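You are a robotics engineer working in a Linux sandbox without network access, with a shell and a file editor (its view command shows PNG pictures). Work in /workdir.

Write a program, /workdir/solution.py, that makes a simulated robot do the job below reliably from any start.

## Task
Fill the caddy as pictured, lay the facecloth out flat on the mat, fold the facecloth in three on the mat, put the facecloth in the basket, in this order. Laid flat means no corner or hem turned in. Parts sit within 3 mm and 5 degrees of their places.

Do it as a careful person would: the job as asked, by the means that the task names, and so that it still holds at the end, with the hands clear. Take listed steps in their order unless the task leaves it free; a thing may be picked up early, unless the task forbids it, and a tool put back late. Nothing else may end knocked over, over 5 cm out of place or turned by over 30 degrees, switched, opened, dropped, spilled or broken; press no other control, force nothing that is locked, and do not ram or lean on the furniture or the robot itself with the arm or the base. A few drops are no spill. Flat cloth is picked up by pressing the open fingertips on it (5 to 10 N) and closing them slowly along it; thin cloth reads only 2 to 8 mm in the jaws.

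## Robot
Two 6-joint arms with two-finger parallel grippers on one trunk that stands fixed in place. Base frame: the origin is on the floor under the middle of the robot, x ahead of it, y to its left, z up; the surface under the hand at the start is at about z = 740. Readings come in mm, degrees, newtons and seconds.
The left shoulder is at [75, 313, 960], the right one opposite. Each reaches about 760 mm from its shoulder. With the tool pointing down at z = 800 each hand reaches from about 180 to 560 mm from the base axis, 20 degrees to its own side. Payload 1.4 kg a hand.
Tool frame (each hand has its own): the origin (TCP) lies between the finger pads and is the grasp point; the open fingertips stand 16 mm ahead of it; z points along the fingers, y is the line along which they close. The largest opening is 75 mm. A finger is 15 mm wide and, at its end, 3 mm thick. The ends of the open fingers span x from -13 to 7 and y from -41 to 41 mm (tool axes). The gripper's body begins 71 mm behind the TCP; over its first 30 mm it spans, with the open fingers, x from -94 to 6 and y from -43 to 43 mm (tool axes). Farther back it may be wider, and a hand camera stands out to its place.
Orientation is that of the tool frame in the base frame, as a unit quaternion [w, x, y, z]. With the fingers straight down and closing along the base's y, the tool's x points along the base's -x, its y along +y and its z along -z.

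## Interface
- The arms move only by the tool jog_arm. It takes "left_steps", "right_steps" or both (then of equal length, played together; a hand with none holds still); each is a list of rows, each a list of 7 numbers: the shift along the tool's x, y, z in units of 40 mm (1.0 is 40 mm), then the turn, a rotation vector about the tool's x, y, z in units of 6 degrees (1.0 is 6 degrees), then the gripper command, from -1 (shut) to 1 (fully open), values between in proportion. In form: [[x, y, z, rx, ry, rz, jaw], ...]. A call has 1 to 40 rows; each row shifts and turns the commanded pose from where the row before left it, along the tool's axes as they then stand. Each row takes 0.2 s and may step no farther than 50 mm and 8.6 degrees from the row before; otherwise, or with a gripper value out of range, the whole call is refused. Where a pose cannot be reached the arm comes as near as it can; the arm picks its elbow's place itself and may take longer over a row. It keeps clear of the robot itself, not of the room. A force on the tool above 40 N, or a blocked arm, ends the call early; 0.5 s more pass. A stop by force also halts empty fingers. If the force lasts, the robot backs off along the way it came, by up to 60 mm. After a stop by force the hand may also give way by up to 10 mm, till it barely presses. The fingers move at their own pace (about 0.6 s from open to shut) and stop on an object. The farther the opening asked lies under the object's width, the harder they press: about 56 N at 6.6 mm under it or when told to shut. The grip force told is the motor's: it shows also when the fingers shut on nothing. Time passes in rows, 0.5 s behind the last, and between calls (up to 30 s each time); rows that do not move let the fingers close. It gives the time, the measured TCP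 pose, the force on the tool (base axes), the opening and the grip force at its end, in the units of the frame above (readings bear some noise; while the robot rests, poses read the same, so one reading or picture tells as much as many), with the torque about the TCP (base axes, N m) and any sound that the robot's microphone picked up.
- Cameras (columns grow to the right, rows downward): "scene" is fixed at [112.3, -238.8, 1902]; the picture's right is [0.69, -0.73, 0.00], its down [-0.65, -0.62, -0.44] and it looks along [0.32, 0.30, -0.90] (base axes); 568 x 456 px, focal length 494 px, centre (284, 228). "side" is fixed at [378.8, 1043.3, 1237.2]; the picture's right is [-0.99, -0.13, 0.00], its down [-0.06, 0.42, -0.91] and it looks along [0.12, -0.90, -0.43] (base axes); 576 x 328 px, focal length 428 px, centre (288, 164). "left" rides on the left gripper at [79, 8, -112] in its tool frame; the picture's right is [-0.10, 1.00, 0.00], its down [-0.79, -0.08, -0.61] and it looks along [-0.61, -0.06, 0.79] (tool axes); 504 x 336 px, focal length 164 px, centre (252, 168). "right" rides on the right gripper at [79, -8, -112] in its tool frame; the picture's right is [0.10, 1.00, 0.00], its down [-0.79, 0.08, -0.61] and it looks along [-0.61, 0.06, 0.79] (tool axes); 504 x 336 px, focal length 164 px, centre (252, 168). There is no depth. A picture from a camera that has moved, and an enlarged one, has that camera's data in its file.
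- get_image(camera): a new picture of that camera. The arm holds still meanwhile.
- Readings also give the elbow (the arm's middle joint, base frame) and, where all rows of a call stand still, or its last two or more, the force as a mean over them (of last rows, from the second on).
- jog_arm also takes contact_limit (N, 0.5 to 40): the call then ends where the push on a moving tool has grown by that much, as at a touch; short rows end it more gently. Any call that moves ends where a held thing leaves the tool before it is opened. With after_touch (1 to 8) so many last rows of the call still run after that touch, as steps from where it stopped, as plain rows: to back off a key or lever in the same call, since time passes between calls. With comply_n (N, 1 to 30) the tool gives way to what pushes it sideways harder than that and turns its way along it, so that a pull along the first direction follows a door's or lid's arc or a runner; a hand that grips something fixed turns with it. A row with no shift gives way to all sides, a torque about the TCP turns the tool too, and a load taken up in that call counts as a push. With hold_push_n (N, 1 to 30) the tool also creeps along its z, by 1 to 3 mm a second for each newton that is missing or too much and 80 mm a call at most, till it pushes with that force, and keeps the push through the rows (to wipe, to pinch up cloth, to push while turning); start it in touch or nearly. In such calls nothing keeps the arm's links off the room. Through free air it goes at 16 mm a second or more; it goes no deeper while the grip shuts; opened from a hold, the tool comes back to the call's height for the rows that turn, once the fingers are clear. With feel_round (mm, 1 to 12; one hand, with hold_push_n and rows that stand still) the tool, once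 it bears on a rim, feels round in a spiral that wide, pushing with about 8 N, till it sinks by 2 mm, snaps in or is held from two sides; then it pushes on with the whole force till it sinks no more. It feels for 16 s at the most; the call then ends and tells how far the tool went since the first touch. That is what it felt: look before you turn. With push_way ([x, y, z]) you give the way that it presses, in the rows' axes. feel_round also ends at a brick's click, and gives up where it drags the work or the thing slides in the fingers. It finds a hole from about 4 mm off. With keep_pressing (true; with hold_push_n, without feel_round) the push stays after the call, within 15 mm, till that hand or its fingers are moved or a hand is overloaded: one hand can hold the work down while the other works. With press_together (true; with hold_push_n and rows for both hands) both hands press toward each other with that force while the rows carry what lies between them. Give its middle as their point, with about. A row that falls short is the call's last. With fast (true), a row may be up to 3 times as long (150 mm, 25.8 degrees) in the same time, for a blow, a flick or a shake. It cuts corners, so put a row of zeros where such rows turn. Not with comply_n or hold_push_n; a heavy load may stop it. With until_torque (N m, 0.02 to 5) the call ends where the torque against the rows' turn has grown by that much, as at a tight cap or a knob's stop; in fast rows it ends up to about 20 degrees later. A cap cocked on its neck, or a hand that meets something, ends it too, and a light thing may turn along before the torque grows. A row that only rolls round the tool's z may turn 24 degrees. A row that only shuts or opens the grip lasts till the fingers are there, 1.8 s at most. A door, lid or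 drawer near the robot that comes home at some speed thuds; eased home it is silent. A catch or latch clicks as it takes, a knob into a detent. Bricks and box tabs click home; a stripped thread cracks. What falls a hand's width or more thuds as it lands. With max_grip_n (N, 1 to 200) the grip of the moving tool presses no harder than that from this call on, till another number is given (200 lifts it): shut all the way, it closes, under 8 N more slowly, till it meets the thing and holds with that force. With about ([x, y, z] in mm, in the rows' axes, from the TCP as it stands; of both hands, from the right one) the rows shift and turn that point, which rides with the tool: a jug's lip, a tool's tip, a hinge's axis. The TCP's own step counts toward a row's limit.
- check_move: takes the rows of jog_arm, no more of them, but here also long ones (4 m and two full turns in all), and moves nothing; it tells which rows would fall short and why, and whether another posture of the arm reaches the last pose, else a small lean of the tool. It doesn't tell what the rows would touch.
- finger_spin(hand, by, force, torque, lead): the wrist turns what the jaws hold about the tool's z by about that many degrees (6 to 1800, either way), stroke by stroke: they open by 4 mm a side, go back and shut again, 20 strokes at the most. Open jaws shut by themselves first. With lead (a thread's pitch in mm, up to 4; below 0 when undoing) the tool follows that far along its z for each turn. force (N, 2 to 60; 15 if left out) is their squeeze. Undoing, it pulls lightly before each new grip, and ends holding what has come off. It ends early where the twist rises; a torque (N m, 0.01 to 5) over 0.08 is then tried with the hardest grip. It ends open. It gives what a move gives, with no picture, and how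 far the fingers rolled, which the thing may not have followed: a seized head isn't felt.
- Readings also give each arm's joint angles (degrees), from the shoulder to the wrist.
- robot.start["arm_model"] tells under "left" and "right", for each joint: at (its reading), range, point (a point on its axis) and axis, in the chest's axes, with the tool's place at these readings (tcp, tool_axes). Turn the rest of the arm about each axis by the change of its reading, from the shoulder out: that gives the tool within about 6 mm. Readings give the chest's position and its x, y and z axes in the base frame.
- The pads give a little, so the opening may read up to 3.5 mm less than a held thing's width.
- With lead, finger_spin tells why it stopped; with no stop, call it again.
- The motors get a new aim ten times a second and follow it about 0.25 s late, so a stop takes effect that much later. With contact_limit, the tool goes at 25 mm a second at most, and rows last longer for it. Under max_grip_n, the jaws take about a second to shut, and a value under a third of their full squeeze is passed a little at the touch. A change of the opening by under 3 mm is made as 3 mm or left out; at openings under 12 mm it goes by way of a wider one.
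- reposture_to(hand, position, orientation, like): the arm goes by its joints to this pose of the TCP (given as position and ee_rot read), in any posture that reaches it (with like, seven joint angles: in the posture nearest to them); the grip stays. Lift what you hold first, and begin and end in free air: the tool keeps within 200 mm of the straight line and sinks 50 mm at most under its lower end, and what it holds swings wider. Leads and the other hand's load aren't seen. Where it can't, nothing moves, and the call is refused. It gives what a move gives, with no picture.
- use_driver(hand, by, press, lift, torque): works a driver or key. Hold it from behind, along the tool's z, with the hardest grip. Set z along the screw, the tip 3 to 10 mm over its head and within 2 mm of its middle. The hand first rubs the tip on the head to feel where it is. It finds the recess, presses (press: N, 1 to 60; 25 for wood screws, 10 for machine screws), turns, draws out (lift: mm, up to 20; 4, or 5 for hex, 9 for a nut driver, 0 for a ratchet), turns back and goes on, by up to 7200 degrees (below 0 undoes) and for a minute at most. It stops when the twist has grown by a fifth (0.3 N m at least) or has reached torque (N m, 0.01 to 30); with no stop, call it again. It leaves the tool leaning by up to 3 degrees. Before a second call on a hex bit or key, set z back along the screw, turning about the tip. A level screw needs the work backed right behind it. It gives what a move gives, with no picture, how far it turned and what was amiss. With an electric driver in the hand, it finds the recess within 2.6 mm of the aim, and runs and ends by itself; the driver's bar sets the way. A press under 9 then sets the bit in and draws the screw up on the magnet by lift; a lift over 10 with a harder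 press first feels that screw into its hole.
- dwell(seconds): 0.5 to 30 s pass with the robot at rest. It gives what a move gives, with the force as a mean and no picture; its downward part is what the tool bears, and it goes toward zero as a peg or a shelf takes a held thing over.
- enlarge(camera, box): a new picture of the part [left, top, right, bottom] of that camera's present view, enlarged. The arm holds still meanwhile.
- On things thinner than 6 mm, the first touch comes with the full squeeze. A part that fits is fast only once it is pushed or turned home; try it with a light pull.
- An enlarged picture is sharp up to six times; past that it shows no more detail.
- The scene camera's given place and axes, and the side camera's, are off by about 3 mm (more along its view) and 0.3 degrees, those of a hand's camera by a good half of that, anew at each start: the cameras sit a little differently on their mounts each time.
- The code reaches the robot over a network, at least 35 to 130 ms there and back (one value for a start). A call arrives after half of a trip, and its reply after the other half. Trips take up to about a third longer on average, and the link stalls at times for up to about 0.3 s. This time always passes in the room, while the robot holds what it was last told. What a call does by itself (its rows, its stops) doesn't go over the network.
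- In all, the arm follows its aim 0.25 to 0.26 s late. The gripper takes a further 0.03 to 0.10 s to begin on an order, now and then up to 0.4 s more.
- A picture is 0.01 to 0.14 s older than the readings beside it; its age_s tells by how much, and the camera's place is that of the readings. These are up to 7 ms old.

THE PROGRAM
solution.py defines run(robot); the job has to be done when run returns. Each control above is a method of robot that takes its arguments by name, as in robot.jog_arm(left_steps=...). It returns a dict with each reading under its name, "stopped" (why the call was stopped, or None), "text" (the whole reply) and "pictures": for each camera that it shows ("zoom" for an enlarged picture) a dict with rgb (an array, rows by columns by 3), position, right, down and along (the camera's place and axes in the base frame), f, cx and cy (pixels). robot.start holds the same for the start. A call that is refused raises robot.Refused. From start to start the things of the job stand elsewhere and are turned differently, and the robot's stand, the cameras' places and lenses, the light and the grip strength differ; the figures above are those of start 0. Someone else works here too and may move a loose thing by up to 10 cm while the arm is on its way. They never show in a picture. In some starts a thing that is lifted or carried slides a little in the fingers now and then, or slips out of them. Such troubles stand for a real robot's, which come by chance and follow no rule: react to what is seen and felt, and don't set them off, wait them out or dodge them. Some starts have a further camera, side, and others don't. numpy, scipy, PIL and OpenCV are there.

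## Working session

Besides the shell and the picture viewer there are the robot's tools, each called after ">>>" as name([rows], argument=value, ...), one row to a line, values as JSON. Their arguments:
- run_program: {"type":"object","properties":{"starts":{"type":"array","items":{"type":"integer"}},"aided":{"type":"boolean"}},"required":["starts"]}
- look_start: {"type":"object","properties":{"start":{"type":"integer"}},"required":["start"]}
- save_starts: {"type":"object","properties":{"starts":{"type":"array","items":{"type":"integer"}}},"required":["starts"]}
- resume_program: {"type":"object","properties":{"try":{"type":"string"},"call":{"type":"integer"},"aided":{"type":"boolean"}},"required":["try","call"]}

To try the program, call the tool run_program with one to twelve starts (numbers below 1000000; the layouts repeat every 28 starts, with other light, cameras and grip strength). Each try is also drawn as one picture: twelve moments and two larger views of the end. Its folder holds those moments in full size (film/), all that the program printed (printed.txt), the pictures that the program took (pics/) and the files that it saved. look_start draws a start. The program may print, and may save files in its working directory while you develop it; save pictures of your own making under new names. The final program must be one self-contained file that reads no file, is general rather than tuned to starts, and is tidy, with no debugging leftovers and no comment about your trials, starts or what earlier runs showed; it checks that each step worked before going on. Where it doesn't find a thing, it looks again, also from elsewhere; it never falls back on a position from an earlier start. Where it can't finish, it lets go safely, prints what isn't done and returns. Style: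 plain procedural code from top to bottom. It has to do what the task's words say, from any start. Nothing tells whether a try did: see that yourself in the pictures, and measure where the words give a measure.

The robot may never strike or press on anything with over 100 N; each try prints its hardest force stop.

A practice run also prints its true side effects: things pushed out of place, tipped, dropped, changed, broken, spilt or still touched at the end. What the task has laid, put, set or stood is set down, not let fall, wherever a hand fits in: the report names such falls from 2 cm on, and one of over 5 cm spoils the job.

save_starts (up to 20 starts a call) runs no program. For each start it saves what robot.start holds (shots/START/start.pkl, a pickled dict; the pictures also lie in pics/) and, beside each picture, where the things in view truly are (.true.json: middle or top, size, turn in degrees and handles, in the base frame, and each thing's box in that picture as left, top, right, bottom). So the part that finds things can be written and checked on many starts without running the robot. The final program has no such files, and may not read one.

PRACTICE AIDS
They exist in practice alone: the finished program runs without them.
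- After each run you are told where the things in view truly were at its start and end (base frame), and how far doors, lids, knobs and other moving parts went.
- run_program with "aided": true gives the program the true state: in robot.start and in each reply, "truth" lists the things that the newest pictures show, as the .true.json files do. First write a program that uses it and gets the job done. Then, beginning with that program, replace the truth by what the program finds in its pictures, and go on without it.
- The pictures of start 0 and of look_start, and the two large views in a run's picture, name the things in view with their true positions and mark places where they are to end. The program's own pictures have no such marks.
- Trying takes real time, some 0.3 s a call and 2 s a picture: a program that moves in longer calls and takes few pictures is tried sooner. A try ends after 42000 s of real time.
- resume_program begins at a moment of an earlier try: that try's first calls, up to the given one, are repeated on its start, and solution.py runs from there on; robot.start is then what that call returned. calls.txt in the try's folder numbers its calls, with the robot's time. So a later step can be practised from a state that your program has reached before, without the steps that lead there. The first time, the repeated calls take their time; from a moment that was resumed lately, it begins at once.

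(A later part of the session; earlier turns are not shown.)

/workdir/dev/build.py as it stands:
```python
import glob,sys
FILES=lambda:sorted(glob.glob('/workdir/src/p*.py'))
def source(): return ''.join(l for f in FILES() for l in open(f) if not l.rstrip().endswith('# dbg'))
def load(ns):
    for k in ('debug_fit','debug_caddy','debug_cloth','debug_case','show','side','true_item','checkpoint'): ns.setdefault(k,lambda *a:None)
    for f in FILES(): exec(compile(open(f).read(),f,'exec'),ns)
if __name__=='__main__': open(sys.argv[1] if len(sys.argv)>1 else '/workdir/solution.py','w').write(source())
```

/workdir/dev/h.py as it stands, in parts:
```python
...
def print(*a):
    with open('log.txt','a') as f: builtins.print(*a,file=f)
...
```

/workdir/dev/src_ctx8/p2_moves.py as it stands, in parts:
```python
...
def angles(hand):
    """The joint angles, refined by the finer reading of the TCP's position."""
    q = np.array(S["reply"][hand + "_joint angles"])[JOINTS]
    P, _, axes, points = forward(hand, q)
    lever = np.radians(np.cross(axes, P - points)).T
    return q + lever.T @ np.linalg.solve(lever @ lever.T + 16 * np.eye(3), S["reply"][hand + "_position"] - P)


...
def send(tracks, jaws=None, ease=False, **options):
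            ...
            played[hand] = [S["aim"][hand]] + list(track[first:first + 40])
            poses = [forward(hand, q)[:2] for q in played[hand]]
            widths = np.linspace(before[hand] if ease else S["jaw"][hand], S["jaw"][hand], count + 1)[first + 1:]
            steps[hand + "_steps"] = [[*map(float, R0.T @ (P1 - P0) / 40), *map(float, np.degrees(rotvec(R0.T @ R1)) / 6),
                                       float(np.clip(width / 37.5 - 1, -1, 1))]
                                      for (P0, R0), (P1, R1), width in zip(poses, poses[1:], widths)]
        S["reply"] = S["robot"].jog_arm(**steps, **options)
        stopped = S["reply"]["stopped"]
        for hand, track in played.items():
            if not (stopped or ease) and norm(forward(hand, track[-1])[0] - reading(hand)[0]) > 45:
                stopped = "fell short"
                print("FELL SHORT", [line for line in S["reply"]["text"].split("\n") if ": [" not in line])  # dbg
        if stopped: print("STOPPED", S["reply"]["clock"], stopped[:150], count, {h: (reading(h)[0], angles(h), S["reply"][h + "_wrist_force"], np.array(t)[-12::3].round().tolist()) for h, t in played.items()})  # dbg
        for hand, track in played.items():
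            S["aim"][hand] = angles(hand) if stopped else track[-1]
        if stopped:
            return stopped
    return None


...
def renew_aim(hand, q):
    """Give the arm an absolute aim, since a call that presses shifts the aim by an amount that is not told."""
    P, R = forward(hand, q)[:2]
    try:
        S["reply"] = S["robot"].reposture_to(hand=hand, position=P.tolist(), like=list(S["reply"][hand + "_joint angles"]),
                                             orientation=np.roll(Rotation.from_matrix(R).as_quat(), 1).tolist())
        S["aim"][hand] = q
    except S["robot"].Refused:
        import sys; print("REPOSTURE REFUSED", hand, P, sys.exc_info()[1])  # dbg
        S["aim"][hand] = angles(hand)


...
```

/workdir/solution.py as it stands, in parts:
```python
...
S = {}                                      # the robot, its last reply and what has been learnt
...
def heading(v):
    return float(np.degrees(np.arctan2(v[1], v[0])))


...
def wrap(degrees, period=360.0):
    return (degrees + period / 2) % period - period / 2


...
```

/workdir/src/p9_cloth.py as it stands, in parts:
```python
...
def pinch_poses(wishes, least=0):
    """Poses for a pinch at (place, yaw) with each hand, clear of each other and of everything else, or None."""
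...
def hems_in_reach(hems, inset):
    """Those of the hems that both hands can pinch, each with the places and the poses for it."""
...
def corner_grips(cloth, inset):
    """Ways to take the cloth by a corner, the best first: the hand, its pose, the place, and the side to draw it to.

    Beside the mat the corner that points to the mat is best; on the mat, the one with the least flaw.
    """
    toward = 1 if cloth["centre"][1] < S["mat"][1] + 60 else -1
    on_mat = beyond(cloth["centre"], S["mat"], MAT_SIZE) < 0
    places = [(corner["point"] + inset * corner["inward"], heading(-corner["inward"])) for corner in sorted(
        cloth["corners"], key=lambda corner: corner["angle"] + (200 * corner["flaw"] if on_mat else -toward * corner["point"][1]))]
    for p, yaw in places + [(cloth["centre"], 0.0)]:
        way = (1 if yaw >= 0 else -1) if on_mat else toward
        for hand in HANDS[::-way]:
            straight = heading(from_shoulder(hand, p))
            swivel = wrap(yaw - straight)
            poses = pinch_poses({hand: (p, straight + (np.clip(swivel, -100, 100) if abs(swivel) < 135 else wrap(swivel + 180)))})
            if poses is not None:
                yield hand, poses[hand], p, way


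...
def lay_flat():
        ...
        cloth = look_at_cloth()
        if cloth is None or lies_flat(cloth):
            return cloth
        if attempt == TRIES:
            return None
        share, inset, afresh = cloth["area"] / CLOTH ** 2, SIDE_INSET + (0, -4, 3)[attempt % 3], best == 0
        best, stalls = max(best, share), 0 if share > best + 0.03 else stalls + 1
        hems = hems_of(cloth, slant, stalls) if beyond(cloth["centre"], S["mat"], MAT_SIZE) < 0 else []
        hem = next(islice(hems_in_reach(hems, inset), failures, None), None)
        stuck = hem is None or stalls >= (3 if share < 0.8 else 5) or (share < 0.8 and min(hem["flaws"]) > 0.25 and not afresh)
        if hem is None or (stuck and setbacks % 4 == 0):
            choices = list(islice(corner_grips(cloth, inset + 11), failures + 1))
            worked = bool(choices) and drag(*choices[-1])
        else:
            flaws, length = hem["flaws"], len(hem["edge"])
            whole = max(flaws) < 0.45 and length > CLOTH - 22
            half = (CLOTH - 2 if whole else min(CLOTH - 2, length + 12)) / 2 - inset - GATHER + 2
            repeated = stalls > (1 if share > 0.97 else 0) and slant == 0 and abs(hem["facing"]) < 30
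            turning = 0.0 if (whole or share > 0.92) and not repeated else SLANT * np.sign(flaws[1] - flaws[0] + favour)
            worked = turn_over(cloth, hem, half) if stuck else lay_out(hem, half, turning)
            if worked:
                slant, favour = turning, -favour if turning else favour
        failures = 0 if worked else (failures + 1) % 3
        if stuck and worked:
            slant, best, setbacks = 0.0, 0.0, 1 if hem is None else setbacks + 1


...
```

```bash
cd /workdir && grep -n "renew_aim" src/*.py; grep -h -A1 "FELL SHORT" runs/023_start152/log.txt runs/024_start159/log.txt | sed -e "s/'[a-z_]*grip[a-z_]*: [0-9.]*', //g; s/array//g; s/  */ /g" | cut -c1-330; sed -n 1,341p src/p7_caddy.py | grep -v "# dbg$"
```

```text
src/p2_moves.py:166:def renew_aim(hand, q):
src/p7_caddy.py:262:                renew_aim("left", angles("left"))
src/p7_caddy.py:285:        renew_aim("left", angles("left"))
src/p9_cloth.py:107:        renew_aim(hand, S["aim"][hand])
FELL SHORT ['clock: 639.1', 'right_grip_force: 0.1']
STOPPED 639.1 fell short 1 {'left': (([362.4, 56. , 841.6]), ([ 39.8, 31.1, 95.8, 47.7, 79.3, -58.4]), [0.6, -0.4, 22.7], [[40.0, 36.0, 99.0, 43.0, 79.0, -59.0]])}
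--
FELL SHORT ['clock: 652.7', 'right_grip_force: 0.0']
STOPPED 652.7 fell short 17 {'left': (([346.3, 59.2, 846.2]), ([38.8, 32.1, 93.5, 50.9, 96. , 36. ]), [-3.9, 3.8, -1.1], [[-35.0, 13.0, 99.0, 60.0, 92.0, 13.0], [-15.0, 17.0, 96.0, 59.0, 94.0, 20.0], [6.0, 22.0, 93.0, 58.0, 95.0, 27.0], [26.0, 26.0, 90.0, 57.0, 96.0, 33.0]])}
--
FELL SHORT ['clock: 315.0', 'right_grip_force: 0.1']
STOPPED 315.0 fell short 8 {'left': (([640. , 375.4, 811.6]), ([-7.6, 59.1, 58. , 30.2, 90.1, 2.4]), [-6.3, -1.7, 9.5], [[-7.0, 49.0, 74.0, 16.0, 91.0, 2.0], [-8.0, 54.0, 69.0, 22.0, 91.0, 2.0], [-8.0, 60.0, 63.0, 29.0, 90.0, 2.0]])}
--
FELL SHORT ['clock: 326.0', 'right_grip_force: 0.1']
STOPPED 326.0 fell short 4 {'left': (([639.3, 374.4, 797.2]), ([-7.8, 81. , 14.9, 61.1, 89.1, 2.6]), [0.0, 0.0, 1.5], [[-8.0, 81.0, 15.0, 57.0, 89.0, 3.0], [-8.0, 78.0, 15.0, 58.0, 89.0, 3.0]])}


# ---------------------------------------------------------------- seeing the toiletries closely

def item_box(name, pose, margin=0.0):
    size = ITEMS[name][1]
    corners = np.array([[a, b, c] for a in (-1, 1) for b in (-1, 1) for c in (-1, 1)]) * (size / 2 + margin)
    return corners @ pose[1].T + middle(name, pose)


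def locate_item(cam, name):
    """The pose of an item in this picture, or None. One that fits poorly is looked at more closely."""
    pose, share = search_item(cam, name)
    if pose is not None and share < 0.75:
        closer = scene_view(block(middle(name, pose), 80, 80, TABLE + 85))
        return search_item(closer, name, S["scene"])[0] or pose
    return pose


def survey_items():
    """Find the items that are not yet in the caddy, but for one that the hand has just found from close by."""
    known = [*S["seated"], S.pop("just found", None)]
    missing = [name for name in ITEMS if name not in known]
    areas = [block(S["mat"][:2] + [-30, y], 210, 230, TABLE + 60) for y in (330, 40)]
    for cam in views_of(S["mat"][:2] + [-30, 300], areas):
        S["items"].update({name: locate_item(cam, name) for name in missing})
        missing = [name for name in missing if S["items"][name] is None]
        if not missing:
            return


def sight_item(name):
    """The item's pose as the left hand's camera has it, or None unless it rests as and where it was last seen."""
    pose = S["items"][name]
    sight_landmarks("left")
    cam = hand_view("left", item_box(name, pose, 16))
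    seen, share = fit_resting(cam, balanced(cam, S["wide view"]), name, *resting_place(name, pose), 9)
    share *= norm(middle(name, seen) - middle(name, pose)) < 12
    if share < 0.7:
        otherwise, better = search_item(cam, name, S["wide view"])
        if better > max(0.5, share + 0.2):
            S["items"][name], S["just found"] = otherwise, name
            return None
    return seen if share > 0.4 else None


def fit_loosely(cam, image, name, pose, spread, reach, in_hand, hidden):
    """Fit an item that may be shifted (away from the camera, sideways, upward) and tilted any way.

    What the mask hidden covers is left out and, unless the item is in the hand, what lies below the caddy's top.
    """
    away = unit(pose[0] + 20 * UP - cam["position"])
    sideways = unit(np.cross(away, UP))

    def moved(x):
        return pose[0] + x[:3] @ np.array([away, sideways, np.cross(sideways, away)]), rot(np.radians(x[3:])) @ pose[1]

    def model(x):
        _, edges, kinds, visible = item_edges(cam, name, moved(x), whole_top=in_hand)
        return cam, edges, kinds, visible & (in_hand | (edges[:, 0, 2] > CADDY_TOP + 2)) & unmasked(cam, edges, hidden)

    scale = cam["f"] / norm(pose[0] - cam["position"])
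    x, kinds, found, _ = fit_edges(image, model, np.zeros(6), spread, np.geomspace(max(3, reach * scale), 2.5, 5), item_score)
    return moved(x), outline_share(kinds[kinds != GOLD], found[kinds != GOLD])


def unmasked(cam, edges, mask):
    return sample(mask, project(cam, edges[None, :, 0]))[0] < 0.5


def shadow_mask(cam, bodies, margin=9):
    """The pixels that these convex bodies, given by their corners, cover."""
    mask = np.zeros(cam["rgb"].shape[:2], np.uint8)
    for corners in bodies:
        if ((corners - cam["position"]) @ cam["along"]).min() > 10:
            cv2.fillConvexPoly(mask, cv2.convexHull(project(cam, corners).astype(np.int32)), 1)
    return cv2.dilate(mask, np.ones((margin, margin), np.uint8)).astype(np.float32)


def item_hull(name, pose):
    return [np.array([at(p, z) for p in corners for z in (foot, top)]) @ pose[1].T + pose[0]
            for _, corners, foot, top in item_parts(name)]


def sight_at_pocket(name, guesses, spread, in_hand):
    """Measure in one picture how an item near one of these poses stands to its pocket. Returns its pose, or None.

    The pose is given as if the caddy stood just where it is believed to, so that the arm's errors drop out.
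    """
    pivot = at(seat(name)[0], CADDY_TOP)
    cam = hand_view("left", np.r_[item_box(name, guesses[0], 8), block(pivot, 40, 60, CADDY_TOP, S["caddy"][2])])
    image, scale = balanced(cam), cam["f"] / norm(pivot - cam["position"])
    view = nudged(cam, S["offset"], pivot)
    others = [hull for other, p in item_poses().items() if other != name for hull in item_hull(other, p)]
    away = unit((pivot - view["position"])[:2])
    in_front = shadow_mask(view, [hull for hull in others if (pivot - hull.mean(0))[:2] @ away > 25])
    fits = [(*fit_loosely(view, image, name, guess, np.array(spread) * slack, 4 * slack, in_hand, in_front), doubt)
            for guess in guesses for slack, doubt in ((1, 0), (2, 0.05), (4, 0.12))]
    pose, share, _ = max(fits, key=lambda fit: fit[1] - fit[2])
    mask = shadow_mask(view, item_hull(name, pose) + others)

    def model(x):
        shifted, edges, kinds, visible = landmark_edges(nudged(view, x, pivot), caddy=S["caddy"])
        return shifted, edges, kinds, visible & unmasked(shifted, edges, mask)

    fits = [fit_edges(image, model, np.zeros(6), [4, 4, 3, 0.4, 0.4, 1.5], np.geomspace(r * scale, 2.5, 6), landmark_score)
            for r in (3, 9)]
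    x, _, found, _ = max(fits, key=lambda fit: fit[2].sum())
    if share < (0.42 if ITEMS[name][0] == WHITE else 0.25) or found.sum() < max(15, 0.25 * len(found)):
        return None
    S["offset"] = S["offset"] + x
    Q = rot(np.radians(x[3:]))
    return pivot + x[:3] + Q @ (pose[0] - pivot), Q @ pose[1]


def pocket_state(name):
    """What the left hand's camera shows of the item at its pocket: "seated", "askew" or "absent"."""
    foot, R = seat(name)
    wedged = [(foot + 12 * UP - way * 7 * R[:, 0], R @ rot([0, way * 0.44, 0])) for way in (-1, 1) if name not in BOTTLES]
    seen = sight_at_pocket(name, [(foot, R)] + wedged, [1.5, 1.5, 2, 2, 2, 2], in_hand=False)
    if seen is None or seen[0][2] < POCKET_FLOOR - 5:
        return "absent"
    off = seen[0] - foot
    return "seated" if norm(off[:2]) < 4.5 and off[2] < 4 and seen[1][2, 2] > 0.99 else "askew"


def inspect_pocket(name):
    """Go and look at the item's pocket."""
    views = [(seat(name)[0] + UP * 100, attitude(S["caddy"][2], pitch)) for pitch in range(10, 50, 5)]
    travel("left", next((view for view in views if reachable("left", [view])), views[-1]), {"left": 60})
    sight_landmarks("left")
    S["offset"] = np.zeros(6)
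    return pocket_state(name)


# ---------------------------------------------------------------- filling the caddy

ITEM_GRIP = 22.0            # newtons: firm, but kind to a carton


def holding(width):
    return abs(opening("left") - width + 1) < 4.5


def travel(hand, goal, jaws=None, height=890):
    """Go over everything on the table to this pose. Returns why it stopped early, or None."""
    rise([hand], height)
    over = raised(goal, max(0, height - goal[0][2]))
    out = unit(from_shoulder(hand, goal[0]))
    choices = [(at(over[0][:2] - back * out, over[0][2]), rot(np.radians(lean) * vec(out[1], -out[0], 0)) @ goal[1])
               for back in (0, 20, 40) for lean in (0, 5, 10, 20)]
    return (move({hand: [next((pose for pose in choices if reachable(hand, [pose], 2)), goal)]}, jaws, straight=False)
            or move({hand: [goal]}, speed=150, still=1))


def take(name, grasp, width):
    """Bring the hand over the item and look again; grip it if it is still there. Returns its pose in the tool frame."""
    expected = S["items"][name]
    hover = raised(grasp, max(40, item_box(name, expected)[:, 2].max() + 32 - grasp[0][2]))
    if travel("left", hover, {"left": width + 16}):
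        return None
    seen = sight_item(name)
    if seen is None:
        return None
    if name in BOTTLES and upright(seen):
        seen = seen[0], expected[1]
    grasp = combined(seen, combined(inverted(expected), grasp))
    settle({"left": (at(grasp[0], hover[0][2]), grasp[1])}, 2.5, 3)
    if creep({"left": raised(grasp, 10)}):
        return None
    settle({"left": grasp}, 1.8, 3)
    held = combined(inverted(tool_pose("left")), seen)
    grip({"left": 0}, max_grip_n=ITEM_GRIP)
    if not holding(width):
        grip({"left": width + 16})
        return None
    held[0][1] = 0
    return held


def carry_height(name, held, start, end, width):
    """The least height above the table at which hand and item pass everything on the way from start to end."""
    points = np.r_[hand_points(width), item_points(name) @ held[1].T + held[0]]
    for height in (45, 60, 75, 100, 120):
        (P0, R0), (P1, R1) = (combined((at(pose[0], TABLE + height), pose[1]), inverted(held)) for pose in (start, end))
        gaps = [gap_to_things(points @ (R0 @ rot(s * rotvec(R0.T @ R1))).T + P0 + s * (P1 - P0), name)
                for s in np.linspace(0, 1, 25)]
        if min(gaps[2:20]) > 13 and min(gaps) > 2:
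            break
    return height


def carry(name, held, goal, width):
    """Carry the held item, no higher than need be, to above the goal. Returns whether it got there in the hand."""
    start = combined(tool_pose("left"), held)
    height = carry_height(name, held, start, goal, width)
    way = [combined((at(pose[0], TABLE + height), pose[1]), inverted(held)) for pose in (start, goal)]
    stopped = move({"left": way}, speed=120)
    return not stopped and holding(width)


def insert(name, gripped, goal, width):
    """Put the held item into its pocket. Returns whether it went all the way down.

    It is brought over the pocket by sight, leaning so that one corner dips in, and is then
    swept against the pocket's walls and righted.
    """
    size, square, held = ITEMS[name][1], name not in BOTTLES, gripped
    rim = at(goal[0], CADDY_TOP)
    ahead = at(direction(yaw_of(combined(goal, inverted(held)))), 0)
    aside = np.cross(UP, ahead)
    lean = np.radians(7.0 * square * ahead - (5.0 if name == "soap" else 7.5) * aside)
    dip = size[0] / 2 * abs(lean @ aside) + size[1] / 2 * abs(lean @ ahead)

    def tool_at(onward, left, deep, share):
        Q = rot(share * lean)
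        return combined((rim + onward * ahead + left * aside - deep * Q[:, 2], Q @ goal[1]), inverted(held))

    def foot():
        """How far the item's foot is ahead of the pocket's middle, to the left of it, and below its rim."""
        return np.array([ahead, aside, -UP]) @ (combined(tool_pose("left"), held)[0] - rim)

    move({"left": [tool_at(0, 0, -17 - dip, 1)]}, speed=100)
    for attempt, (onward, left, across) in enumerate(((5.5, 3.5, 0), (7.5, 5, 2), (8.5, 4, -2))):
        left, sweep = (left, -5.0) if square else (across, -across)
        settle({"left": tool_at(0, 0, -15 - dip, 1)}, 3, 2, held[0])
        tool, S["offset"] = tool_pose("left"), np.zeros(6)
        spread = [0.4, 1.5, 2, 1.5, 3 if attempt else 1.3, 1.5]
        seen = sight_at_pocket(name, [combined(tool, gripped)], spread, in_hand=True) if holding(width) else None
        if seen is None:
            return False
        held = combined(inverted(tool), seen)
        if not square:
            goal = goal[0], turn(heading(ahead) - yaw_of(combined(goal, inverted(held)))) @ goal[1]
        settle({"left": tool_at(onward, left, -dip - 4, 1)}, 1.3, 4, held[0])
        creep({"left": tool_at(onward, left, 5, 1)}, held[0])
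        touch = foot()[2]
        for firmness in (1.0, 1.7):
            if foot()[2] < touch + 2:
                creep({"left": tool_at(-6 * firmness, sweep * firmness, foot()[2] + 3, 1)}, held[0])
        for where in ((-2.5, sweep / 2, 11, 1), (-1.5, sweep / 3, 13, 0.5), (0, 0, 14, 0)):
            creep({"left": tool_at(*where)}, held[0])
        if foot()[2] > 9 and norm(foot()[:2]) < 10:
            for deep in (19, 25):
                creep({"left": tool_at(0, 0, deep, 0)}, held[0], insist=True)
            if foot()[2] < 18:
                press("left", 7, 12, feel_round=3)
                renew_aim("left", angles("left"))
            if foot()[2] > 15:
                return holding(width)
        creep({"left": raised(tool_pose("left"), 12 + max(0, foot()[2]))})
    return False


def let_go(width):
    """Open the left hand just enough and draw it straight up."""
    P, R = tool_pose("left")
    grip({"left": width + 6})
    creep({"left": (P + UP * 12, R)})
    creep({"left": (P + UP * 38, R)})


def set_down(name, held, goal, width):
    """Set the held item down at this pose."""
    carry(name, held, goal, width)
    if holding(width):
        settle({"left": raised(combined(goal, inverted(held)), 7)}, 3, 2)
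        press("left", 2, 10)
        renew_aim("left", angles("left"))
        let_go(width + 6)


def transfer(name, plan, into_pocket):
    """Carry out a plan. Returns whether the item is then seen in its pocket."""
    grasp, width, goal = plan
    held = take(name, grasp, width)
    if held is None:
        return False
    if into_pocket and carry(name, held, goal, width) and insert(name, held, goal, width):
        let_go(width)
        return pocket_state(name) == "seated"
    if holding(width):
        set_down(name, held, (free_spots(name)[0][0], goal[1]) if into_pocket else goal, width)
    return False


def take_out(name):
    """Lift an item that sticks askew in its pocket out again and stand it on the mat. Returns whether it was gripped."""
    spot = free_spots(name)[0]
    plan = plan_transfer(name, spot, [seat(name)], enough=2.4)
    if plan is None:
        return False
    grasp, width, goal = plan
    held = combined(inverted(grasp), spot)
    grasp = combined(goal, inverted(held))
    travel("left", raised(grasp, 62), {"left": width + 10})
    for height in (62, 30, 3):
        settle({"left": raised(grasp, height)}, 1.8, 3)
    grip({"left": 0}, max_grip_n=ITEM_GRIP)
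    if not holding(width):
        let_go(width)
        return False
    set_down(name, held, spot, width)
    return True


def fill(name):
    """Put one item into its pocket, looking afresh before every attempt. Returns whether it is seen there."""
    for _ in range(12):
        find_caddy()
        survey_items()
        pose = S["items"][name]
        state = inspect_pocket(name) if pose is None or beyond(pose[0], S["caddy"], CADDY_SIZE) < 0 else "absent"
        if state == "askew" and take_out(name):
            continue
        step = None if state == "seated" or pose is None else next_transfer(name)
        if state == "seated" or step is not None and transfer(*step):
            S["seated"].append(name)
            return True
    return False
```

```bash
cd /workdir && python3 - <<'EOF'
p='src/p2_moves.py'
s=open(p).read()
s=s.replace('''        for hand, track in played.items():
            S["aim"][hand] = angles(hand) if stopped else track[-1]
        if stopped:
''','''        for hand, track in played.items():
            S["aim"][hand] = angles(hand) if stopped else track[-1]
            if stopped == "fell short":
                renew_aim(hand, S["aim"][hand])
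        if stopped:
''')
s=s.replace('''    """Give the arm an absolute aim, since a call that presses shifts the aim by an amount that is not told."""''',
'''    """Give the arm an absolute aim, since a call that presses or falls short shifts it by an amount that is not told."""''')
s=s.replace('''                                             orientation=np.roll(Rotation.from_matrix(R).as_quat(), 1).tolist())
        S["aim"][hand] = q
    except S["robot"].Refused:
        import sys; print("REPOSTURE REFUSED", hand, P, sys.exc_info()[1])  # dbg
        S["aim"][hand] = angles(hand)
''','''                                             orientation=np.roll(Rotation.from_matrix(R).as_quat(), 1).tolist())
    except S["robot"].Refused:
        import sys; print("REPOSTURE REFUSED", hand, P, sys.exc_info()[1])  # dbg
        return
    S["aim"][hand] = q
''')
open(p,'w').write(s)
p='src/p9_cloth.py'
s=open(p).read()
s=s.replace('''        hem = next(islice(hems_in_reach(hems, inset), failures, None), None)
''','''        passed_over = (0, 0, 1, 2)[failures % 4]
        hem = next(islice(hems_in_reach(hems, inset), passed_over, None), None)
''')
s=s.replace('''            choices = list(islice(corner_grips(cloth, inset + 11), failures + 1))
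''','''            choices = list(islice(corner_grips(cloth, inset + 11), 2 * passed_over + 1))
''')
s=s.replace('failures = 0 if worked else (failures + 1) % 3','failures = 0 if worked else failures + 1')
s=s.replace('''    places = [(corner["point"] + inset * corner["inward"], heading(-corner["inward"])) for corner in sorted(
        cloth["corners"], key=lambda corner: corner["angle"] + (200 * corner["flaw"] if on_mat else -toward * corner["point"][1]))]
''','''    corners = sorted(cloth["corners"], key=lambda c: c["angle"] + (200 * c["flaw"] if on_mat else -toward * c["point"][1]))
    places = [(corner["point"] + inset * corner["inward"], heading(-corner["inward"])) for corner in corners]
''')
s=s.replace('''            poses = pinch_poses({hand: (p, straight + (np.clip(swivel, -100, 100) if abs(swivel) < 135 else wrap(swivel + 180)))})
''','''            swivel = np.clip(swivel, -100, 100) if abs(swivel) < 135 else wrap(swivel + 180)
            poses = pinch_poses({hand: (p, straight + swivel)})
''')
open(p,'w').write(s)
EOF
python3 dev/build.py && python3 dev/lint.py && cp solution.py dev/final_v3.py && sed -n '/^def lay_flat/,/^# ------/p' solution.py; for s in $(seq 1012 1023); do echo -n "$s:$((s%28)) "; done
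```

```text
unused globals ['run']
2036 lines; longest 129
def lay_flat():
    """Work the cloth until it is seen to lie flat on the mat. Returns it as seen, or None.

    A hem with two good corners is laid straight. One with a single good corner is laid askew, and
    the cloth is then taken by the side next to that corner, since that side falls open. Where no good
    corner is at hand, the cloth is turned over, or now and then drawn out by a corner.
    """
    slant, best, stalls, favour, failures, setbacks = 0.0, 0.0, 0, 0.2, 0, 1
    for attempt in range(TRIES + 1):
        cloth = look_at_cloth()
        if cloth is None or lies_flat(cloth):
            return cloth
        if attempt == TRIES:
            return None
        share, inset, afresh = cloth["area"] / CLOTH ** 2, SIDE_INSET + (0, -4, 3)[attempt % 3], best == 0
        best, stalls = max(best, share), 0 if share > best + 0.03 else stalls + 1
        hems = hems_of(cloth, slant, stalls) if beyond(cloth["centre"], S["mat"], MAT_SIZE) < 0 else []
        passed_over = (0, 0, 1, 2)[failures % 4]
        hem = next(islice(hems_in_reach(hems, inset), passed_over, None), None)
        stuck = hem is None or stalls >= (3 if share < 0.8 else 5) or (share < 0.8 and min(hem["flaws"]) > 0.25 and not afresh)
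        if hem is None or (stuck and setbacks % 4 == 0):
            choices = list(islice(corner_grips(cloth, inset + 11), 2 * passed_over + 1))
            worked = bool(choices) and drag(*choices[-1])
        else:
            flaws, length = hem["flaws"], len(hem["edge"])
            whole = max(flaws) < 0.45 and length > CLOTH - 22
            half = (CLOTH - 2 if whole else min(CLOTH - 2, length + 12)) / 2 - inset - GATHER + 2
            repeated = stalls > (1 if share > 0.97 else 0) and slant == 0 and abs(hem["facing"]) < 30
            turning = 0.0 if (whole or share > 0.92) and not repeated else SLANT * np.sign(flaws[1] - flaws[0] + favour)
            worked = turn_over(cloth, hem, half) if stuck else lay_out(hem, half, turning)
            if worked:
                slant, favour = turning, -favour if turning else favour
        failures = 0 if worked else failures + 1
        if stuck and worked:
            slant, best, setbacks = 0.0, 0.0, 1 if hem is None else setbacks + 1


# ---------------------------------------------------------------- folding, and into the basket
1012:4 1013:5 1014:6 1015:7 1016:8 1017:9 1018:10 1019:11 1020:12 1021:13 1022:14 1023:15 
```

>>> run_program(starts=[1012,1013,1014,1015,1016,1017,1018,1019,1020,1021,1022,1023])

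```text
start 1012: the program ran to its end; ended at 654 s after 566 calls; force stops 0; side effects: none; picture: runs/030_start1012/film.png
truly, at the start (base frame, mm): orange shampoo bottle middle [414.0, 233.0, 778.0], turned -97.0 degrees; white lotion bottle middle [334.0, 325.0, 778.0], turned 19.0 degrees; pink soap pack middle [267.0, 381.0, 764.0], turned -25.0 degrees; blue dental kit middle [404.0, 354.0, 782.0], turned -105.0 degrees; facecloth middle [358.0, -360.0, 766.0], its own corners [[361.0, -352.0, 742.0], [385.0, -454.0, 747.0], [410.0, -402.0, 797.0], [290.0, -248.0, 743.0]], 23% lying open; mat top [420.0, 10.0, 744.0], turned -90.0 degrees; basket top [538.0, -372.0, 744.0], turned -81.0 degrees; onyx caddy middle [500.0, 310.0, 754.0], turned -90.0 degrees; basket middle [538.0, -372.0, 756.0], turned -81.0 degrees
truly, at the end (base frame, mm): orange shampoo bottle middle [467.0, 332.0, 784.0], turned -69.0 degrees; white lotion bottle middle [467.0, 291.0, 784.0], turned 27.0 degrees; pink soap pack middle [467.0, 251.0, 770.0], turned -89.0 degrees; blue dental kit middle [300.0, 21.0, 757.0], turned -78.0 degrees; facecloth middle [358.0, -360.0, 766.0], its own corners [[361.0, -352.0, 742.0], [385.0, -454.0, 747.0], [410.0, -402.0, 797.0], [290.0, -248.0, 743.0]], 23% lying open; mat top [420.0, 10.0, 744.0], turned -90.0 degrees; basket top [538.0, -372.0, 744.0], turned -81.0 degrees; spectacle case middle [345.0, -735.0, 753.0], turned -4.0 degrees; perfume middle [425.0, -650.0, 753.0], turned 2.0 degrees; mailer left inner wall middle [372.0, -851.0, 741.0], turned to 0.0 degrees (shut 90.0, open 0.0); mailer left front ear middle [283.0, -929.0, 741.0], turned to -0.0 degrees (shut 90.0, open 0.0); mailer left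 wall top middle [372.0, -885.0, 741.0], turned to 0.0 degrees (shut 90.0, open 0.0)
truly, parts that move: mailer left inner wall turns from 90 (shut) to 0 (open) degrees: 0 at the start, 0 to 0 on the way, 0 at the end; mailer left front ear turns from 90 (shut) to 0 (open) degrees: -0 at the start, -0 to -0 on the way, -0 at the end; mailer left wall top turns from 90 (shut) to 0 (open) degrees: 0 at the start, 0 to 0 on the way, 0 at the end
Not done: filling the caddy, from the dental kit on, and all steps with the facecloth.

start 1013: the program ran to its end; ended at 394 s after 264 calls; force stops 0; side effects: none; picture: runs/030_start1013/film.png
truly, at the start (base frame, mm): orange shampoo bottle middle [470.0, 282.0, 778.0], turned -132.0 degrees; white lotion bottle middle [427.0, 224.0, 778.0], turned -93.0 degrees; pink soap pack middle [518.0, 357.0, 764.0], turned 146.0 degrees; blue dental kit middle [535.0, 215.0, 782.0], turned -71.0 degrees; facecloth middle [453.0, -413.0, 762.0], its own corners [[464.0, -417.0, 743.0], [445.0, -509.0, 751.0], [392.0, -446.0, 788.0], [420.0, -292.0, 743.0]], 25% lying open; mat top [570.0, -40.0, 744.0], turned -90.0 degrees; basket top [665.0, -469.0, 744.0], turned -87.0 degrees
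truly, at the end (base frame, mm): orange shampoo bottle middle [649.0, 323.0, 784.0], turned -117.0 degrees; white lotion bottle middle [651.0, 282.0, 784.0], turned -79.0 degrees; pink soap pack middle [649.0, 240.0, 770.0], turned 90.0 degrees; blue dental kit middle [651.0, 199.0, 788.0], turned -90.0 degrees; facecloth middle [674.0, -470.0, 753.0], its own corners [[721.0, -610.0, 750.0], [621.0, -605.0, 764.0], [639.0, -326.0, 764.0], [726.0, -330.0, 748.0]], 35% lying open; mat top [570.0, -40.0, 744.0], turned -90.0 degrees; basket top [665.0, -469.0, 744.0], turned -87.0 degrees
Done.

start 1014: the program ran to its end; ended at 343 s after 259 calls; force stops 0; side effects: none; picture: runs/030_start1014/film.png
truly, at the start (base frame, mm): orange shampoo bottle middle [548.0, 449.0, 778.0], turned 27.0 degrees; white lotion bottle middle [459.0, 241.0, 778.0], turned 144.0 degrees; pink soap pack middle [389.0, 329.0, 764.0], turned -141.0 degrees; blue dental kit middle [316.0, 238.0, 782.0], turned -71.0 degrees; facecloth middle [356.0, -328.0, 762.0], its own corners [[366.0, -324.0, 742.0], [356.0, -424.0, 743.0], [349.0, -460.0, 744.0], [310.0, -199.0, 743.0]], 29% lying open; mat top [470.0, 10.0, 744.0], turned -90.0 degrees; basket top [565.0, -376.0, 744.0], turned -94.0 degrees; onyx caddy middle [550.0, 310.0, 754.0], turned -90.0 degrees; basket middle [565.0, -376.0, 756.0], turned -94.0 degrees
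truly, at the end (base frame, mm): orange shampoo bottle middle [549.0, 371.0, 784.0], turned 21.0 degrees; white lotion bottle middle [549.0, 332.0, 784.0], turned 159.0 degrees; pink soap pack middle [550.0, 290.0, 770.0], turned -90.0 degrees; blue dental kit middle [550.0, 249.0, 788.0], turned -90.0 degrees; facecloth middle [555.0, -373.0, 753.0], its own corners [[612.0, -502.0, 749.0], [514.0, -515.0, 762.0], [509.0, -234.0, 762.0], [606.0, -232.0, 750.0]], 37% lying open; mat top [470.0, 10.0, 744.0], turned -90.0 degrees; basket top [565.0, -376.0, 744.0], turned -94.0 degrees; spectacle case middle [395.0, -735.0, 753.0], turned -4.0 degrees; perfume middle [475.0, -650.0, 753.0], turned 2.0 degrees; mailer left inner wall middle [422.0, -851.0, 741.0], turned to 0.0 degrees (shut 90.0, open 0.0)
truly, parts that move: mailer left inner wall turns from 90 (shut) to 0 (open) degrees: 0 at the start, 0 to 0 on the way, 0 at the end; mailer left wall top turns from 90 (shut) to 0 (open) degrees: 0 at the start, 0 to 0 on the way, 0 at the end; mailer left back ear turns from 90 (shut) to 0 (open) degrees: 0 at the start, 0 to 0 on the way, 0 at the end
Done.

start 1015: the program ran to its end; ended at 381 s after 261 calls; force stops 0; side effects: none; picture: runs/030_start1015/film.png
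truly, at the start (base frame, mm): orange shampoo bottle middle [465.0, 446.0, 778.0], turned 148.0 degrees; white lotion bottle middle [533.0, 376.0, 778.0], turned -13.0 degrees; pink soap pack middle [470.0, 346.0, 764.0], turned 13.0 degrees; blue dental kit middle [405.0, 303.0, 782.0], turned -63.0 degrees; facecloth middle [467.0, -284.0, 763.0], its own corners [[472.0, -281.0, 742.0], [480.0, -379.0, 743.0], [454.0, -412.0, 744.0], [411.0, -165.0, 743.0]], 27% lying open; mat top [520.0, 60.0, 744.0], turned -90.0 degrees; basket top [637.0, -319.0, 744.0], turned -90.0 degrees; basket middle [637.0, -319.0, 756.0], turned -90.0 degrees
truly, at the end (base frame, mm): orange shampoo bottle middle [598.0, 421.0, 784.0], turned 143.0 degrees; white lotion bottle middle [599.0, 382.0, 784.0], turned -28.0 degrees; pink soap pack middle [599.0, 340.0, 770.0], turned 90.0 degrees; blue dental kit middle [599.0, 299.0, 788.0], turned -90.0 degrees; facecloth middle [627.0, -320.0, 753.0], its own corners [[684.0, -452.0, 750.0], [592.0, -462.0, 764.0], [585.0, -179.0, 762.0], [670.0, -176.0, 747.0]], 36% lying open; mat top [520.0, 60.0, 744.0], turned -90.0 degrees; basket top [637.0, -319.0, 744.0], turned -90.0 degrees; spectacle case middle [445.0, -685.0, 753.0], turned -4.0 degrees; perfume middle [525.0, -600.0, 753.0], turned 2.0 degrees
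truly, parts that move: mailer left front ear turns from 90 (shut) to 0 (open) degrees: -0 at the start, -0 to -0 on the way, -0 at the end
Done.

start 1016: the program ran to its end; ended at 25 s after 14 calls; force stops 0; side effects: none; picture: runs/030_start1016/film.png
truly, at the start (base frame, mm): orange shampoo bottle middle [326.0, 220.0, 778.0], turned -160.0 degrees; white lotion bottle middle [445.0, 258.0, 778.0], turned -159.0 degrees; pink soap pack middle [461.0, 408.0, 764.0], turned 87.0 degrees; blue dental kit middle [425.0, 343.0, 782.0], turned -105.0 degrees; facecloth middle [374.0, -340.0, 761.0], its own corners [[389.0, -342.0, 743.0], [353.0, -430.0, 744.0], [288.0, -447.0, 744.0], [357.0, -219.0, 743.0]], 29% lying open; mat top [470.0, 10.0, 744.0], turned -90.0 degrees; basket top [586.0, -400.0, 744.0], turned -93.0 degrees; onyx caddy middle [550.0, 310.0, 754.0], turned -90.0 degrees
truly, at the end (base frame, mm): orange shampoo bottle middle [326.0, 220.0, 778.0], turned -160.0 degrees; white lotion bottle middle [445.0, 258.0, 778.0], turned -159.0 degrees; pink soap pack middle [461.0, 408.0, 764.0], turned 87.0 degrees; blue dental kit middle [425.0, 343.0, 782.0], turned -105.0 degrees; facecloth middle [374.0, -340.0, 761.0], its own corners [[389.0, -342.0, 743.0], [353.0, -430.0, 744.0], [288.0, -447.0, 744.0], [357.0, -219.0, 743.0]], 29% lying open; mat top [470.0, 10.0, 744.0], turned -90.0 degrees; basket top [586.0, -400.0, 744.0], turned -93.0 degrees; spectacle case middle [395.0, -735.0, 753.0], turned -4.0 degrees; perfume middle [475.0, -650.0, 753.0], turned 2.0 degrees; mailer left inner wall middle [422.0, -851.0, 741.0], turned to 0.0 degrees (shut 90.0, open 0.0)
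truly, parts that move: mailer left inner wall turns from 90 (shut) to 0 (open) degrees: 0 at the start, 0 to 0 on the way, 0 at the end
Not done: the whole job: the mat, the caddy or the basket was not found.

start 1017: the program ran to its end; ended at 352 s after 257 calls; force stops 0; side effects: none; picture: runs/030_start1017/film.png
truly, at the start (base frame, mm): orange shampoo bottle middle [317.0, 456.0, 778.0], turned -65.0 degrees; white lotion bottle middle [412.0, 360.0, 778.0], turned -5.0 degrees; pink soap pack middle [435.0, 511.0, 764.0], turned -84.0 degrees; blue dental kit middle [346.0, 396.0, 782.0], turned -108.0 degrees; facecloth middle [415.0, -238.0, 765.0], its own corners [[434.0, -233.0, 743.0], [413.0, -321.0, 749.0], [454.0, -268.0, 802.0], [378.0, -113.0, 743.0]], 23% lying open; mat top [470.0, 110.0, 744.0], turned -90.0 degrees; basket top [593.0, -300.0, 744.0], turned -80.0 degrees; onyx caddy middle [550.0, 410.0, 754.0], turned -90.0 degrees
truly, at the end (base frame, mm): orange shampoo bottle middle [550.0, 472.0, 784.0], turned -70.0 degrees; white lotion bottle middle [549.0, 432.0, 784.0], turned -20.0 degrees; pink soap pack middle [549.0, 390.0, 770.0], turned -90.0 degrees; blue dental kit middle [550.0, 350.0, 788.0], turned -90.0 degrees; facecloth middle [594.0, -293.0, 753.0], its own corners [[662.0, -418.0, 750.0], [578.0, -439.0, 763.0], [522.0, -170.0, 759.0], [621.0, -143.0, 751.0]], 36% lying open; mat top [470.0, 110.0, 744.0], turned -90.0 degrees; basket top [593.0, -300.0, 744.0], turned -80.0 degrees; spectacle case middle [395.0, -635.0, 753.0], turned -4.0 degrees; mailer left front ear middle [333.0, -829.0, 741.0], turned to -0.0 degrees (shut 90.0, open 0.0); perfume middle [475.0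, -550.0, 753.0], turned 2.0 degrees; mailer left inner wall middle [423.0, -751.0, 741.0], turned to 0.0 degrees (shut 90.0, open 0.0); mailer left wall top middle [423.0, -785.0, 741.0], turned to 0.0 degrees (shut 90.0, open 0.0); mailer left outer wall middle [423.0, -820.0, 741.0], turned to -0.0 degrees (shut 90.0, open 0.0)
truly, parts that move: mailer left front ear turns from 90 (shut) to 0 (open) degrees: -0 at the start, -0 to -0 on the way, -0 at the end; mailer left inner wall turns from 90 (shut) to 0 (open) degrees: 0 at the start, 0 to 0 on the way, 0 at the end; mailer left wall top turns from 90 (shut) to 0 (open) degrees: 0 at the start, 0 to 0 on the way, 0 at the end; mailer left outer wall turns from 90 (shut) to 0 (open) degrees: -0 at the start, -0 to -0 on the way, -0 at the end
Done.

start 1018: the program ran to its end; ended at 372 s after 261 calls; force stops 0; side effects: none; picture: runs/030_start1018/film.png
truly, at the start (base frame, mm): orange shampoo bottle middle [436.0, 311.0, 778.0], turned -81.0 degrees; white lotion bottle middle [511.0, 362.0, 778.0], turned 28.0 degrees; pink soap pack middle [624.0, 440.0, 764.0], turned 46.0 degrees; blue dental kit middle [412.0, 250.0, 782.0], turned -94.0 degrees; facecloth middle [395.0, -350.0, 761.0], its own corners [[418.0, -337.0, 743.0], [425.0, -442.0, 755.0], [298.0, -463.0, 749.0], [395.0, -217.0, 743.0]], 32% lying open; mat top [520.0, 10.0, 744.0], turned -90.0 degrees; basket top [667.0, -367.0, 744.0], turned -89.0 degrees
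truly, at the end (base frame, mm): orange shampoo bottle middle [600.0, 372.0, 784.0], turned -56.0 degrees; white lotion bottle middle [599.0, 331.0, 784.0], turned 13.0 degrees; pink soap pack middle [600.0, 290.0, 770.0], turned 90.0 degrees; blue dental kit middle [599.0, 249.0, 788.0], turned -90.0 degrees; facecloth middle [666.0, -366.0, 753.0], its own corners [[727.0, -500.0, 750.0], [631.0, -508.0, 762.0], [615.0, -228.0, 761.0], [708.0, -223.0, 747.0]], 36% lying open; mat top [520.0, 10.0, 744.0], turned -90.0 degrees; basket top [667.0, -367.0, 744.0], turned -89.0 degrees; spectacle case middle [445.0, -735.0, 753.0], turned -4.0 degrees; perfume middle [525.0, -650.0, 753.0], turned 2.0 degrees
truly, parts that move: mailer left inner wall turns from 90 (shut) to 0 (open) degrees: 0 at the start, 0 to 0 on the way, 0 at the end
Done.

start 1019: the program ran to its end; ended at 930 s after 538 calls; force stops 1, the hardest at 53 N; side effects: none; picture: runs/030_start1019/film.png
truly, at the start (base frame, mm): orange shampoo bottle middle [533.0, 408.0, 778.0], turned 8.0 degrees; white lotion bottle middle [392.0, 451.0, 778.0], turned 127.0 degrees; pink soap pack middle [506.0, 479.0, 764.0], turned 87.0 degrees; blue dental kit middle [358.0, 265.0, 782.0], turned -89.0 degrees; facecloth middle [399.0, -287.0, 760.0], its own corners [[425.0, -275.0, 743.0], [418.0, -372.0, 744.0], [336.0, -417.0, 769.0], [385.0, -153.0, 743.0]], 32% lying open; mat top [520.0, 60.0, 744.0], turned -90.0 degrees; basket top [595.0, -327.0, 744.0], turned -90.0 degrees
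truly, at the end (base frame, mm): orange shampoo bottle middle [599.0, 421.0, 784.0], turned 3.0 degrees; white lotion bottle middle [599.0, 381.0, 784.0], turned 97.0 degrees; pink soap pack middle [600.0, 340.0, 770.0], turned 90.0 degrees; blue dental kit middle [599.0, 300.0, 788.0], turned -90.0 degrees; facecloth middle [584.0, -326.0, 753.0], its own corners [[539.0, -468.0, 762.0], [551.0, -185.0, 765.0], [641.0, -182.0, 756.0], [637.0, -459.0, 747.0]], 39% lying open; mat top [520.0, 60.0, 744.0], turned -90.0 degrees; basket top [595.0, -327.0, 744.0], turned -90.0 degrees; spectacle case middle [445.0, -685.0, 753.0], turned -4.0 degrees; mailer left front ear middle [383.0, -879.0, 741.0], turned to -0.0 degrees (shut 90.0, open 0.0)
truly, parts that move: mailer left front ear turns from 90 (shut) to 0 (open) degrees: -0 at the start, -0 to -0 on the way, -0 at the end; mailer left inner wall turns from 90 (shut) to 0 (open) degrees: 0 at the start, 0 to 0 on the way, 0 at the end; mailer left wall top turns from 90 (shut) to 0 (open) degrees: 0 at the start, 0 to 0 on the way, 0 at the end; mailer left back ear turns from 90 (shut) to 0 (open) degrees: 0 at the start, 0 to 0 on the way, 0 at the end; mailer left outer wall turns from 90 (shut) to 0 (open) degrees: -0 at the start, -0 to -0 on the way, -0 at the end
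Done.

start 1020: the program ran to its end; ended at 368 s after 283 calls; force stops 0; side effects: none; picture: runs/030_start1020/film.png
truly, at the start (base frame, mm): orange shampoo bottle middle [384.0, 428.0, 778.0], turned -178.0 degrees; white lotion bottle middle [451.0, 434.0, 778.0], turned 108.0 degrees; pink soap pack middle [428.0, 353.0, 764.0], turned 71.0 degrees; blue dental kit middle [326.0, 353.0, 782.0], turned -95.0 degrees; facecloth middle [407.0, -243.0, 763.0], its own corners [[417.0, -245.0, 742.0], [364.0, -333.0, 745.0], [326.0, -342.0, 743.0], [435.0, -110.0, 743.0]], 28% lying open; mat top [470.0, 110.0, 744.0], turned -90.0 degrees; basket top [575.0, -284.0, 744.0], turned -84.0 degrees; onyx caddy middle [550.0, 410.0, 754.0], turned -90.0 degrees
truly, at the end (base frame, mm): orange shampoo bottle middle [550.0, 473.0, 784.0], turned 179.0 degrees; white lotion bottle middle [549.0, 432.0, 784.0], turned 94.0 degrees; pink soap pack middle [550.0, 390.0, 770.0], turned 90.0 degrees; blue dental kit middle [549.0, 351.0, 788.0], turned -90.0 degrees; facecloth middle [570.0, -289.0, 752.0], its own corners [[631.0, -421.0, 750.0], [528.0, -430.0, 759.0], [497.0, -166.0, 750.0], [605.0, -138.0, 749.0]], 39% lying open; mat top [470.0, 110.0, 744.0], turned -90.0 degrees; basket top [575.0, -284.0, 744.0], turned -84.0 degrees; spectacle case middle [395.0, -635.0, 753.0], turned -4.0 degrees; mailer left front ear middle [333.0, -829.0, 741.0], turned to -0.0 degrees (shut 90.0, open 0.0); mailer left inner wall middle [423.0, -751.0, 741.0], turned to 0.0 degrees (shut 90.0, open 0.0); perfume middle [475.0, -550.0, 753.0], turned 2.0 degrees; mailer left wall top middle [423.0, -785.0, 741.0], turned to 0.0 degrees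 (shut 90.0, open 0.0); mailer left outer wall middle [423.0, -820.0, 741.0], turned to -0.0 degrees (shut 90.0, open 0.0)
truly, parts that move: mailer left front ear turns from 90 (shut) to 0 (open) degrees: -0 at the start, -0 to -0 on the way, -0 at the end; mailer left inner wall turns from 90 (shut) to 0 (open) degrees: 0 at the start, 0 to 0 on the way, 0 at the end; mailer left outer wall turns from 90 (shut) to 0 (open) degrees: -0 at the start, -0 to -0 on the way, -0 at the end; mailer left back ear turns from 90 (shut) to 0 (open) degrees: 0 at the start, 0 to 0 on the way, 0 at the end; mailer left wall top turns from 90 (shut) to 0 (open) degrees: 0 at the start, 0 to 0 on the way, 0 at the end
Done.

start 1021: the program ran to its end; ended at 191 s after 143 calls; force stops 0; side effects: none; picture: runs/030_start1021/film.png
truly, at the start (base frame, mm): orange shampoo bottle middle [507.0, 272.0, 778.0], turned -128.0 degrees; white lotion bottle middle [340.0, 234.0, 778.0], turned 34.0 degrees; pink soap pack middle [469.0, 330.0, 764.0], turned -121.0 degrees; blue dental kit middle [479.0, 221.0, 782.0], turned -108.0 degrees; facecloth middle [463.0, -360.0, 762.0], its own corners [[478.0, -358.0, 742.0], [480.0, -455.0, 743.0], [479.0, -490.0, 743.0], [395.0, -241.0, 743.0]], 30% lying open; mat top [520.0, 10.0, 744.0], turned -90.0 degrees; basket top [640.0, -382.0, 744.0], turned -94.0 degrees; onyx caddy middle [600.0, 310.0, 754.0], turned -90.0 degrees
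truly, at the end (base frame, mm): orange shampoo bottle middle [547.0, 292.0, 771.0], turned -105.0 degrees; white lotion bottle middle [340.0, 234.0, 778.0], turned 34.0 degrees; pink soap pack middle [469.0, 330.0, 764.0], turned -121.0 degrees; blue dental kit middle [479.0, 221.0, 782.0], turned -108.0 degrees; facecloth middle [463.0, -360.0, 762.0], its own corners [[478.0, -358.0, 742.0], [480.0, -455.0, 743.0], [479.0, -490.0, 743.0], [395.0, -241.0, 743.0]], 30% lying open; mat top [520.0, 10.0, 744.0], turned -90.0 degrees; basket top [640.0, -382.0, 744.0], turned -94.0 degrees; spectacle case middle [445.0, -735.0, 753.0], turned -4.0 degrees; perfume middle [525.0, -650.0, 753.0], turned 2.0 degrees
Not done: filling the caddy, from the shampoo on, and all steps with the facecloth.

start 1022: the program ran to its end; ended at 353 s after 252 calls; force stops 0; side effects: none; picture: runs/030_start1022/film.png
truly, at the start (base frame, mm): orange shampoo bottle middle [356.0, 324.0, 778.0], turned -154.0 degrees; white lotion bottle middle [462.0, 382.0, 778.0], turned -120.0 degrees; pink soap pack middle [320.0, 178.0, 764.0], turned -6.0 degrees; blue dental kit middle [454.0, 224.0, 782.0], turned -89.0 degrees; facecloth middle [369.0, -428.0, 762.0], its own corners [[387.0, -430.0, 743.0], [365.0, -522.0, 744.0], [399.0, -446.0, 801.0], [360.0, -295.0, 743.0]], 27% lying open; mat top [470.0, -40.0, 744.0], turned -90.0 degrees; basket top [564.0, -407.0, 744.0], turned -95.0 degrees; onyx caddy middle [550.0, 260.0, 754.0], turned -90.0 degrees
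truly, at the end (base frame, mm): orange shampoo bottle middle [550.0, 322.0, 784.0], turned -154.0 degrees; white lotion bottle middle [549.0, 280.0, 784.0], turned -135.0 degrees; pink soap pack middle [549.0, 240.0, 770.0], turned 90.0 degrees; blue dental kit middle [549.0, 199.0, 788.0], turned -89.0 degrees; facecloth middle [557.0, -409.0, 754.0], its own corners [[625.0, -278.0, 756.0], [597.0, -554.0, 747.0], [500.0, -544.0, 766.0], [528.0, -263.0, 761.0]], 36% lying open; mat top [470.0, -40.0, 744.0], turned -90.0 degrees; basket top [564.0, -407.0, 744.0], turned -95.0 degrees; spectacle case middle [395.0, -785.0, 753.0], turned -4.0 degrees; perfume middle [475.0, -700.0, 753.0], turned 2.0 degrees
truly, parts that move: mailer left inner wall turns from 90 (shut) to 0 (open) degrees: 0 at the start, 0 to 0 on the way, 0 at the end
Done.

start 1023: the program ran to its end; ended at 343 s after 251 calls; force stops 0; side effects: none; picture: runs/030_start1023/film.png
truly, at the start (base frame, mm): orange shampoo bottle middle [305.0, 412.0, 778.0], turned 150.0 degrees; white lotion bottle middle [376.0, 336.0, 778.0], turned 69.0 degrees; pink soap pack middle [450.0, 318.0, 764.0], turned 168.0 degrees; blue dental kit middle [381.0, 226.0, 782.0], turned -84.0 degrees; facecloth middle [353.0, -370.0, 758.0], its own corners [[375.0, -368.0, 743.0], [351.0, -461.0, 743.0], [278.0, -495.0, 746.0], [339.0, -233.0, 743.0]], 36% lying open; mat top [470.0, 10.0, 744.0], turned -90.0 degrees; basket top [591.0, -403.0, 744.0], turned -92.0 degrees; onyx caddy middle [550.0, 310.0, 754.0], turned -90.0 degrees
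truly, at the end (base frame, mm): orange shampoo bottle middle [551.0, 371.0, 784.0], turned 128.0 degrees; white lotion bottle middle [551.0, 330.0, 784.0], turned 69.0 degrees; pink soap pack middle [550.0, 290.0, 770.0], turned 90.0 degrees; blue dental kit middle [551.0, 249.0, 788.0], turned -90.0 degrees; facecloth middle [587.0, -396.0, 753.0], its own corners [[635.0, -537.0, 750.0], [536.0, -534.0, 761.0], [542.0, -254.0, 757.0], [648.0, -261.0, 747.0]], 37% lying open; mat top [470.0, 10.0, 744.0], turned -90.0 degrees; basket top [591.0, -403.0, 744.0], turned -92.0 degrees; spectacle case middle [395.0, -735.0, 753.0], turned -4.0 degrees; perfume middle [475.0, -650.0, 753.0], turned 2.0 degrees; mailer left inner wall middle [422.0, -851.0, 741.0], turned to 0.0 degrees (shut 90.0, open 0.0)
truly, parts that move: mailer left inner wall turns from 90 (shut) to 0 (open) degrees: 0 at the start, 0 to 0 on the way, 0 at the end; mailer left back ear turns from 90 (shut) to 0 (open) degrees: 0 at the start, 0 to 0 on the way, 0 at the end
Done.
```

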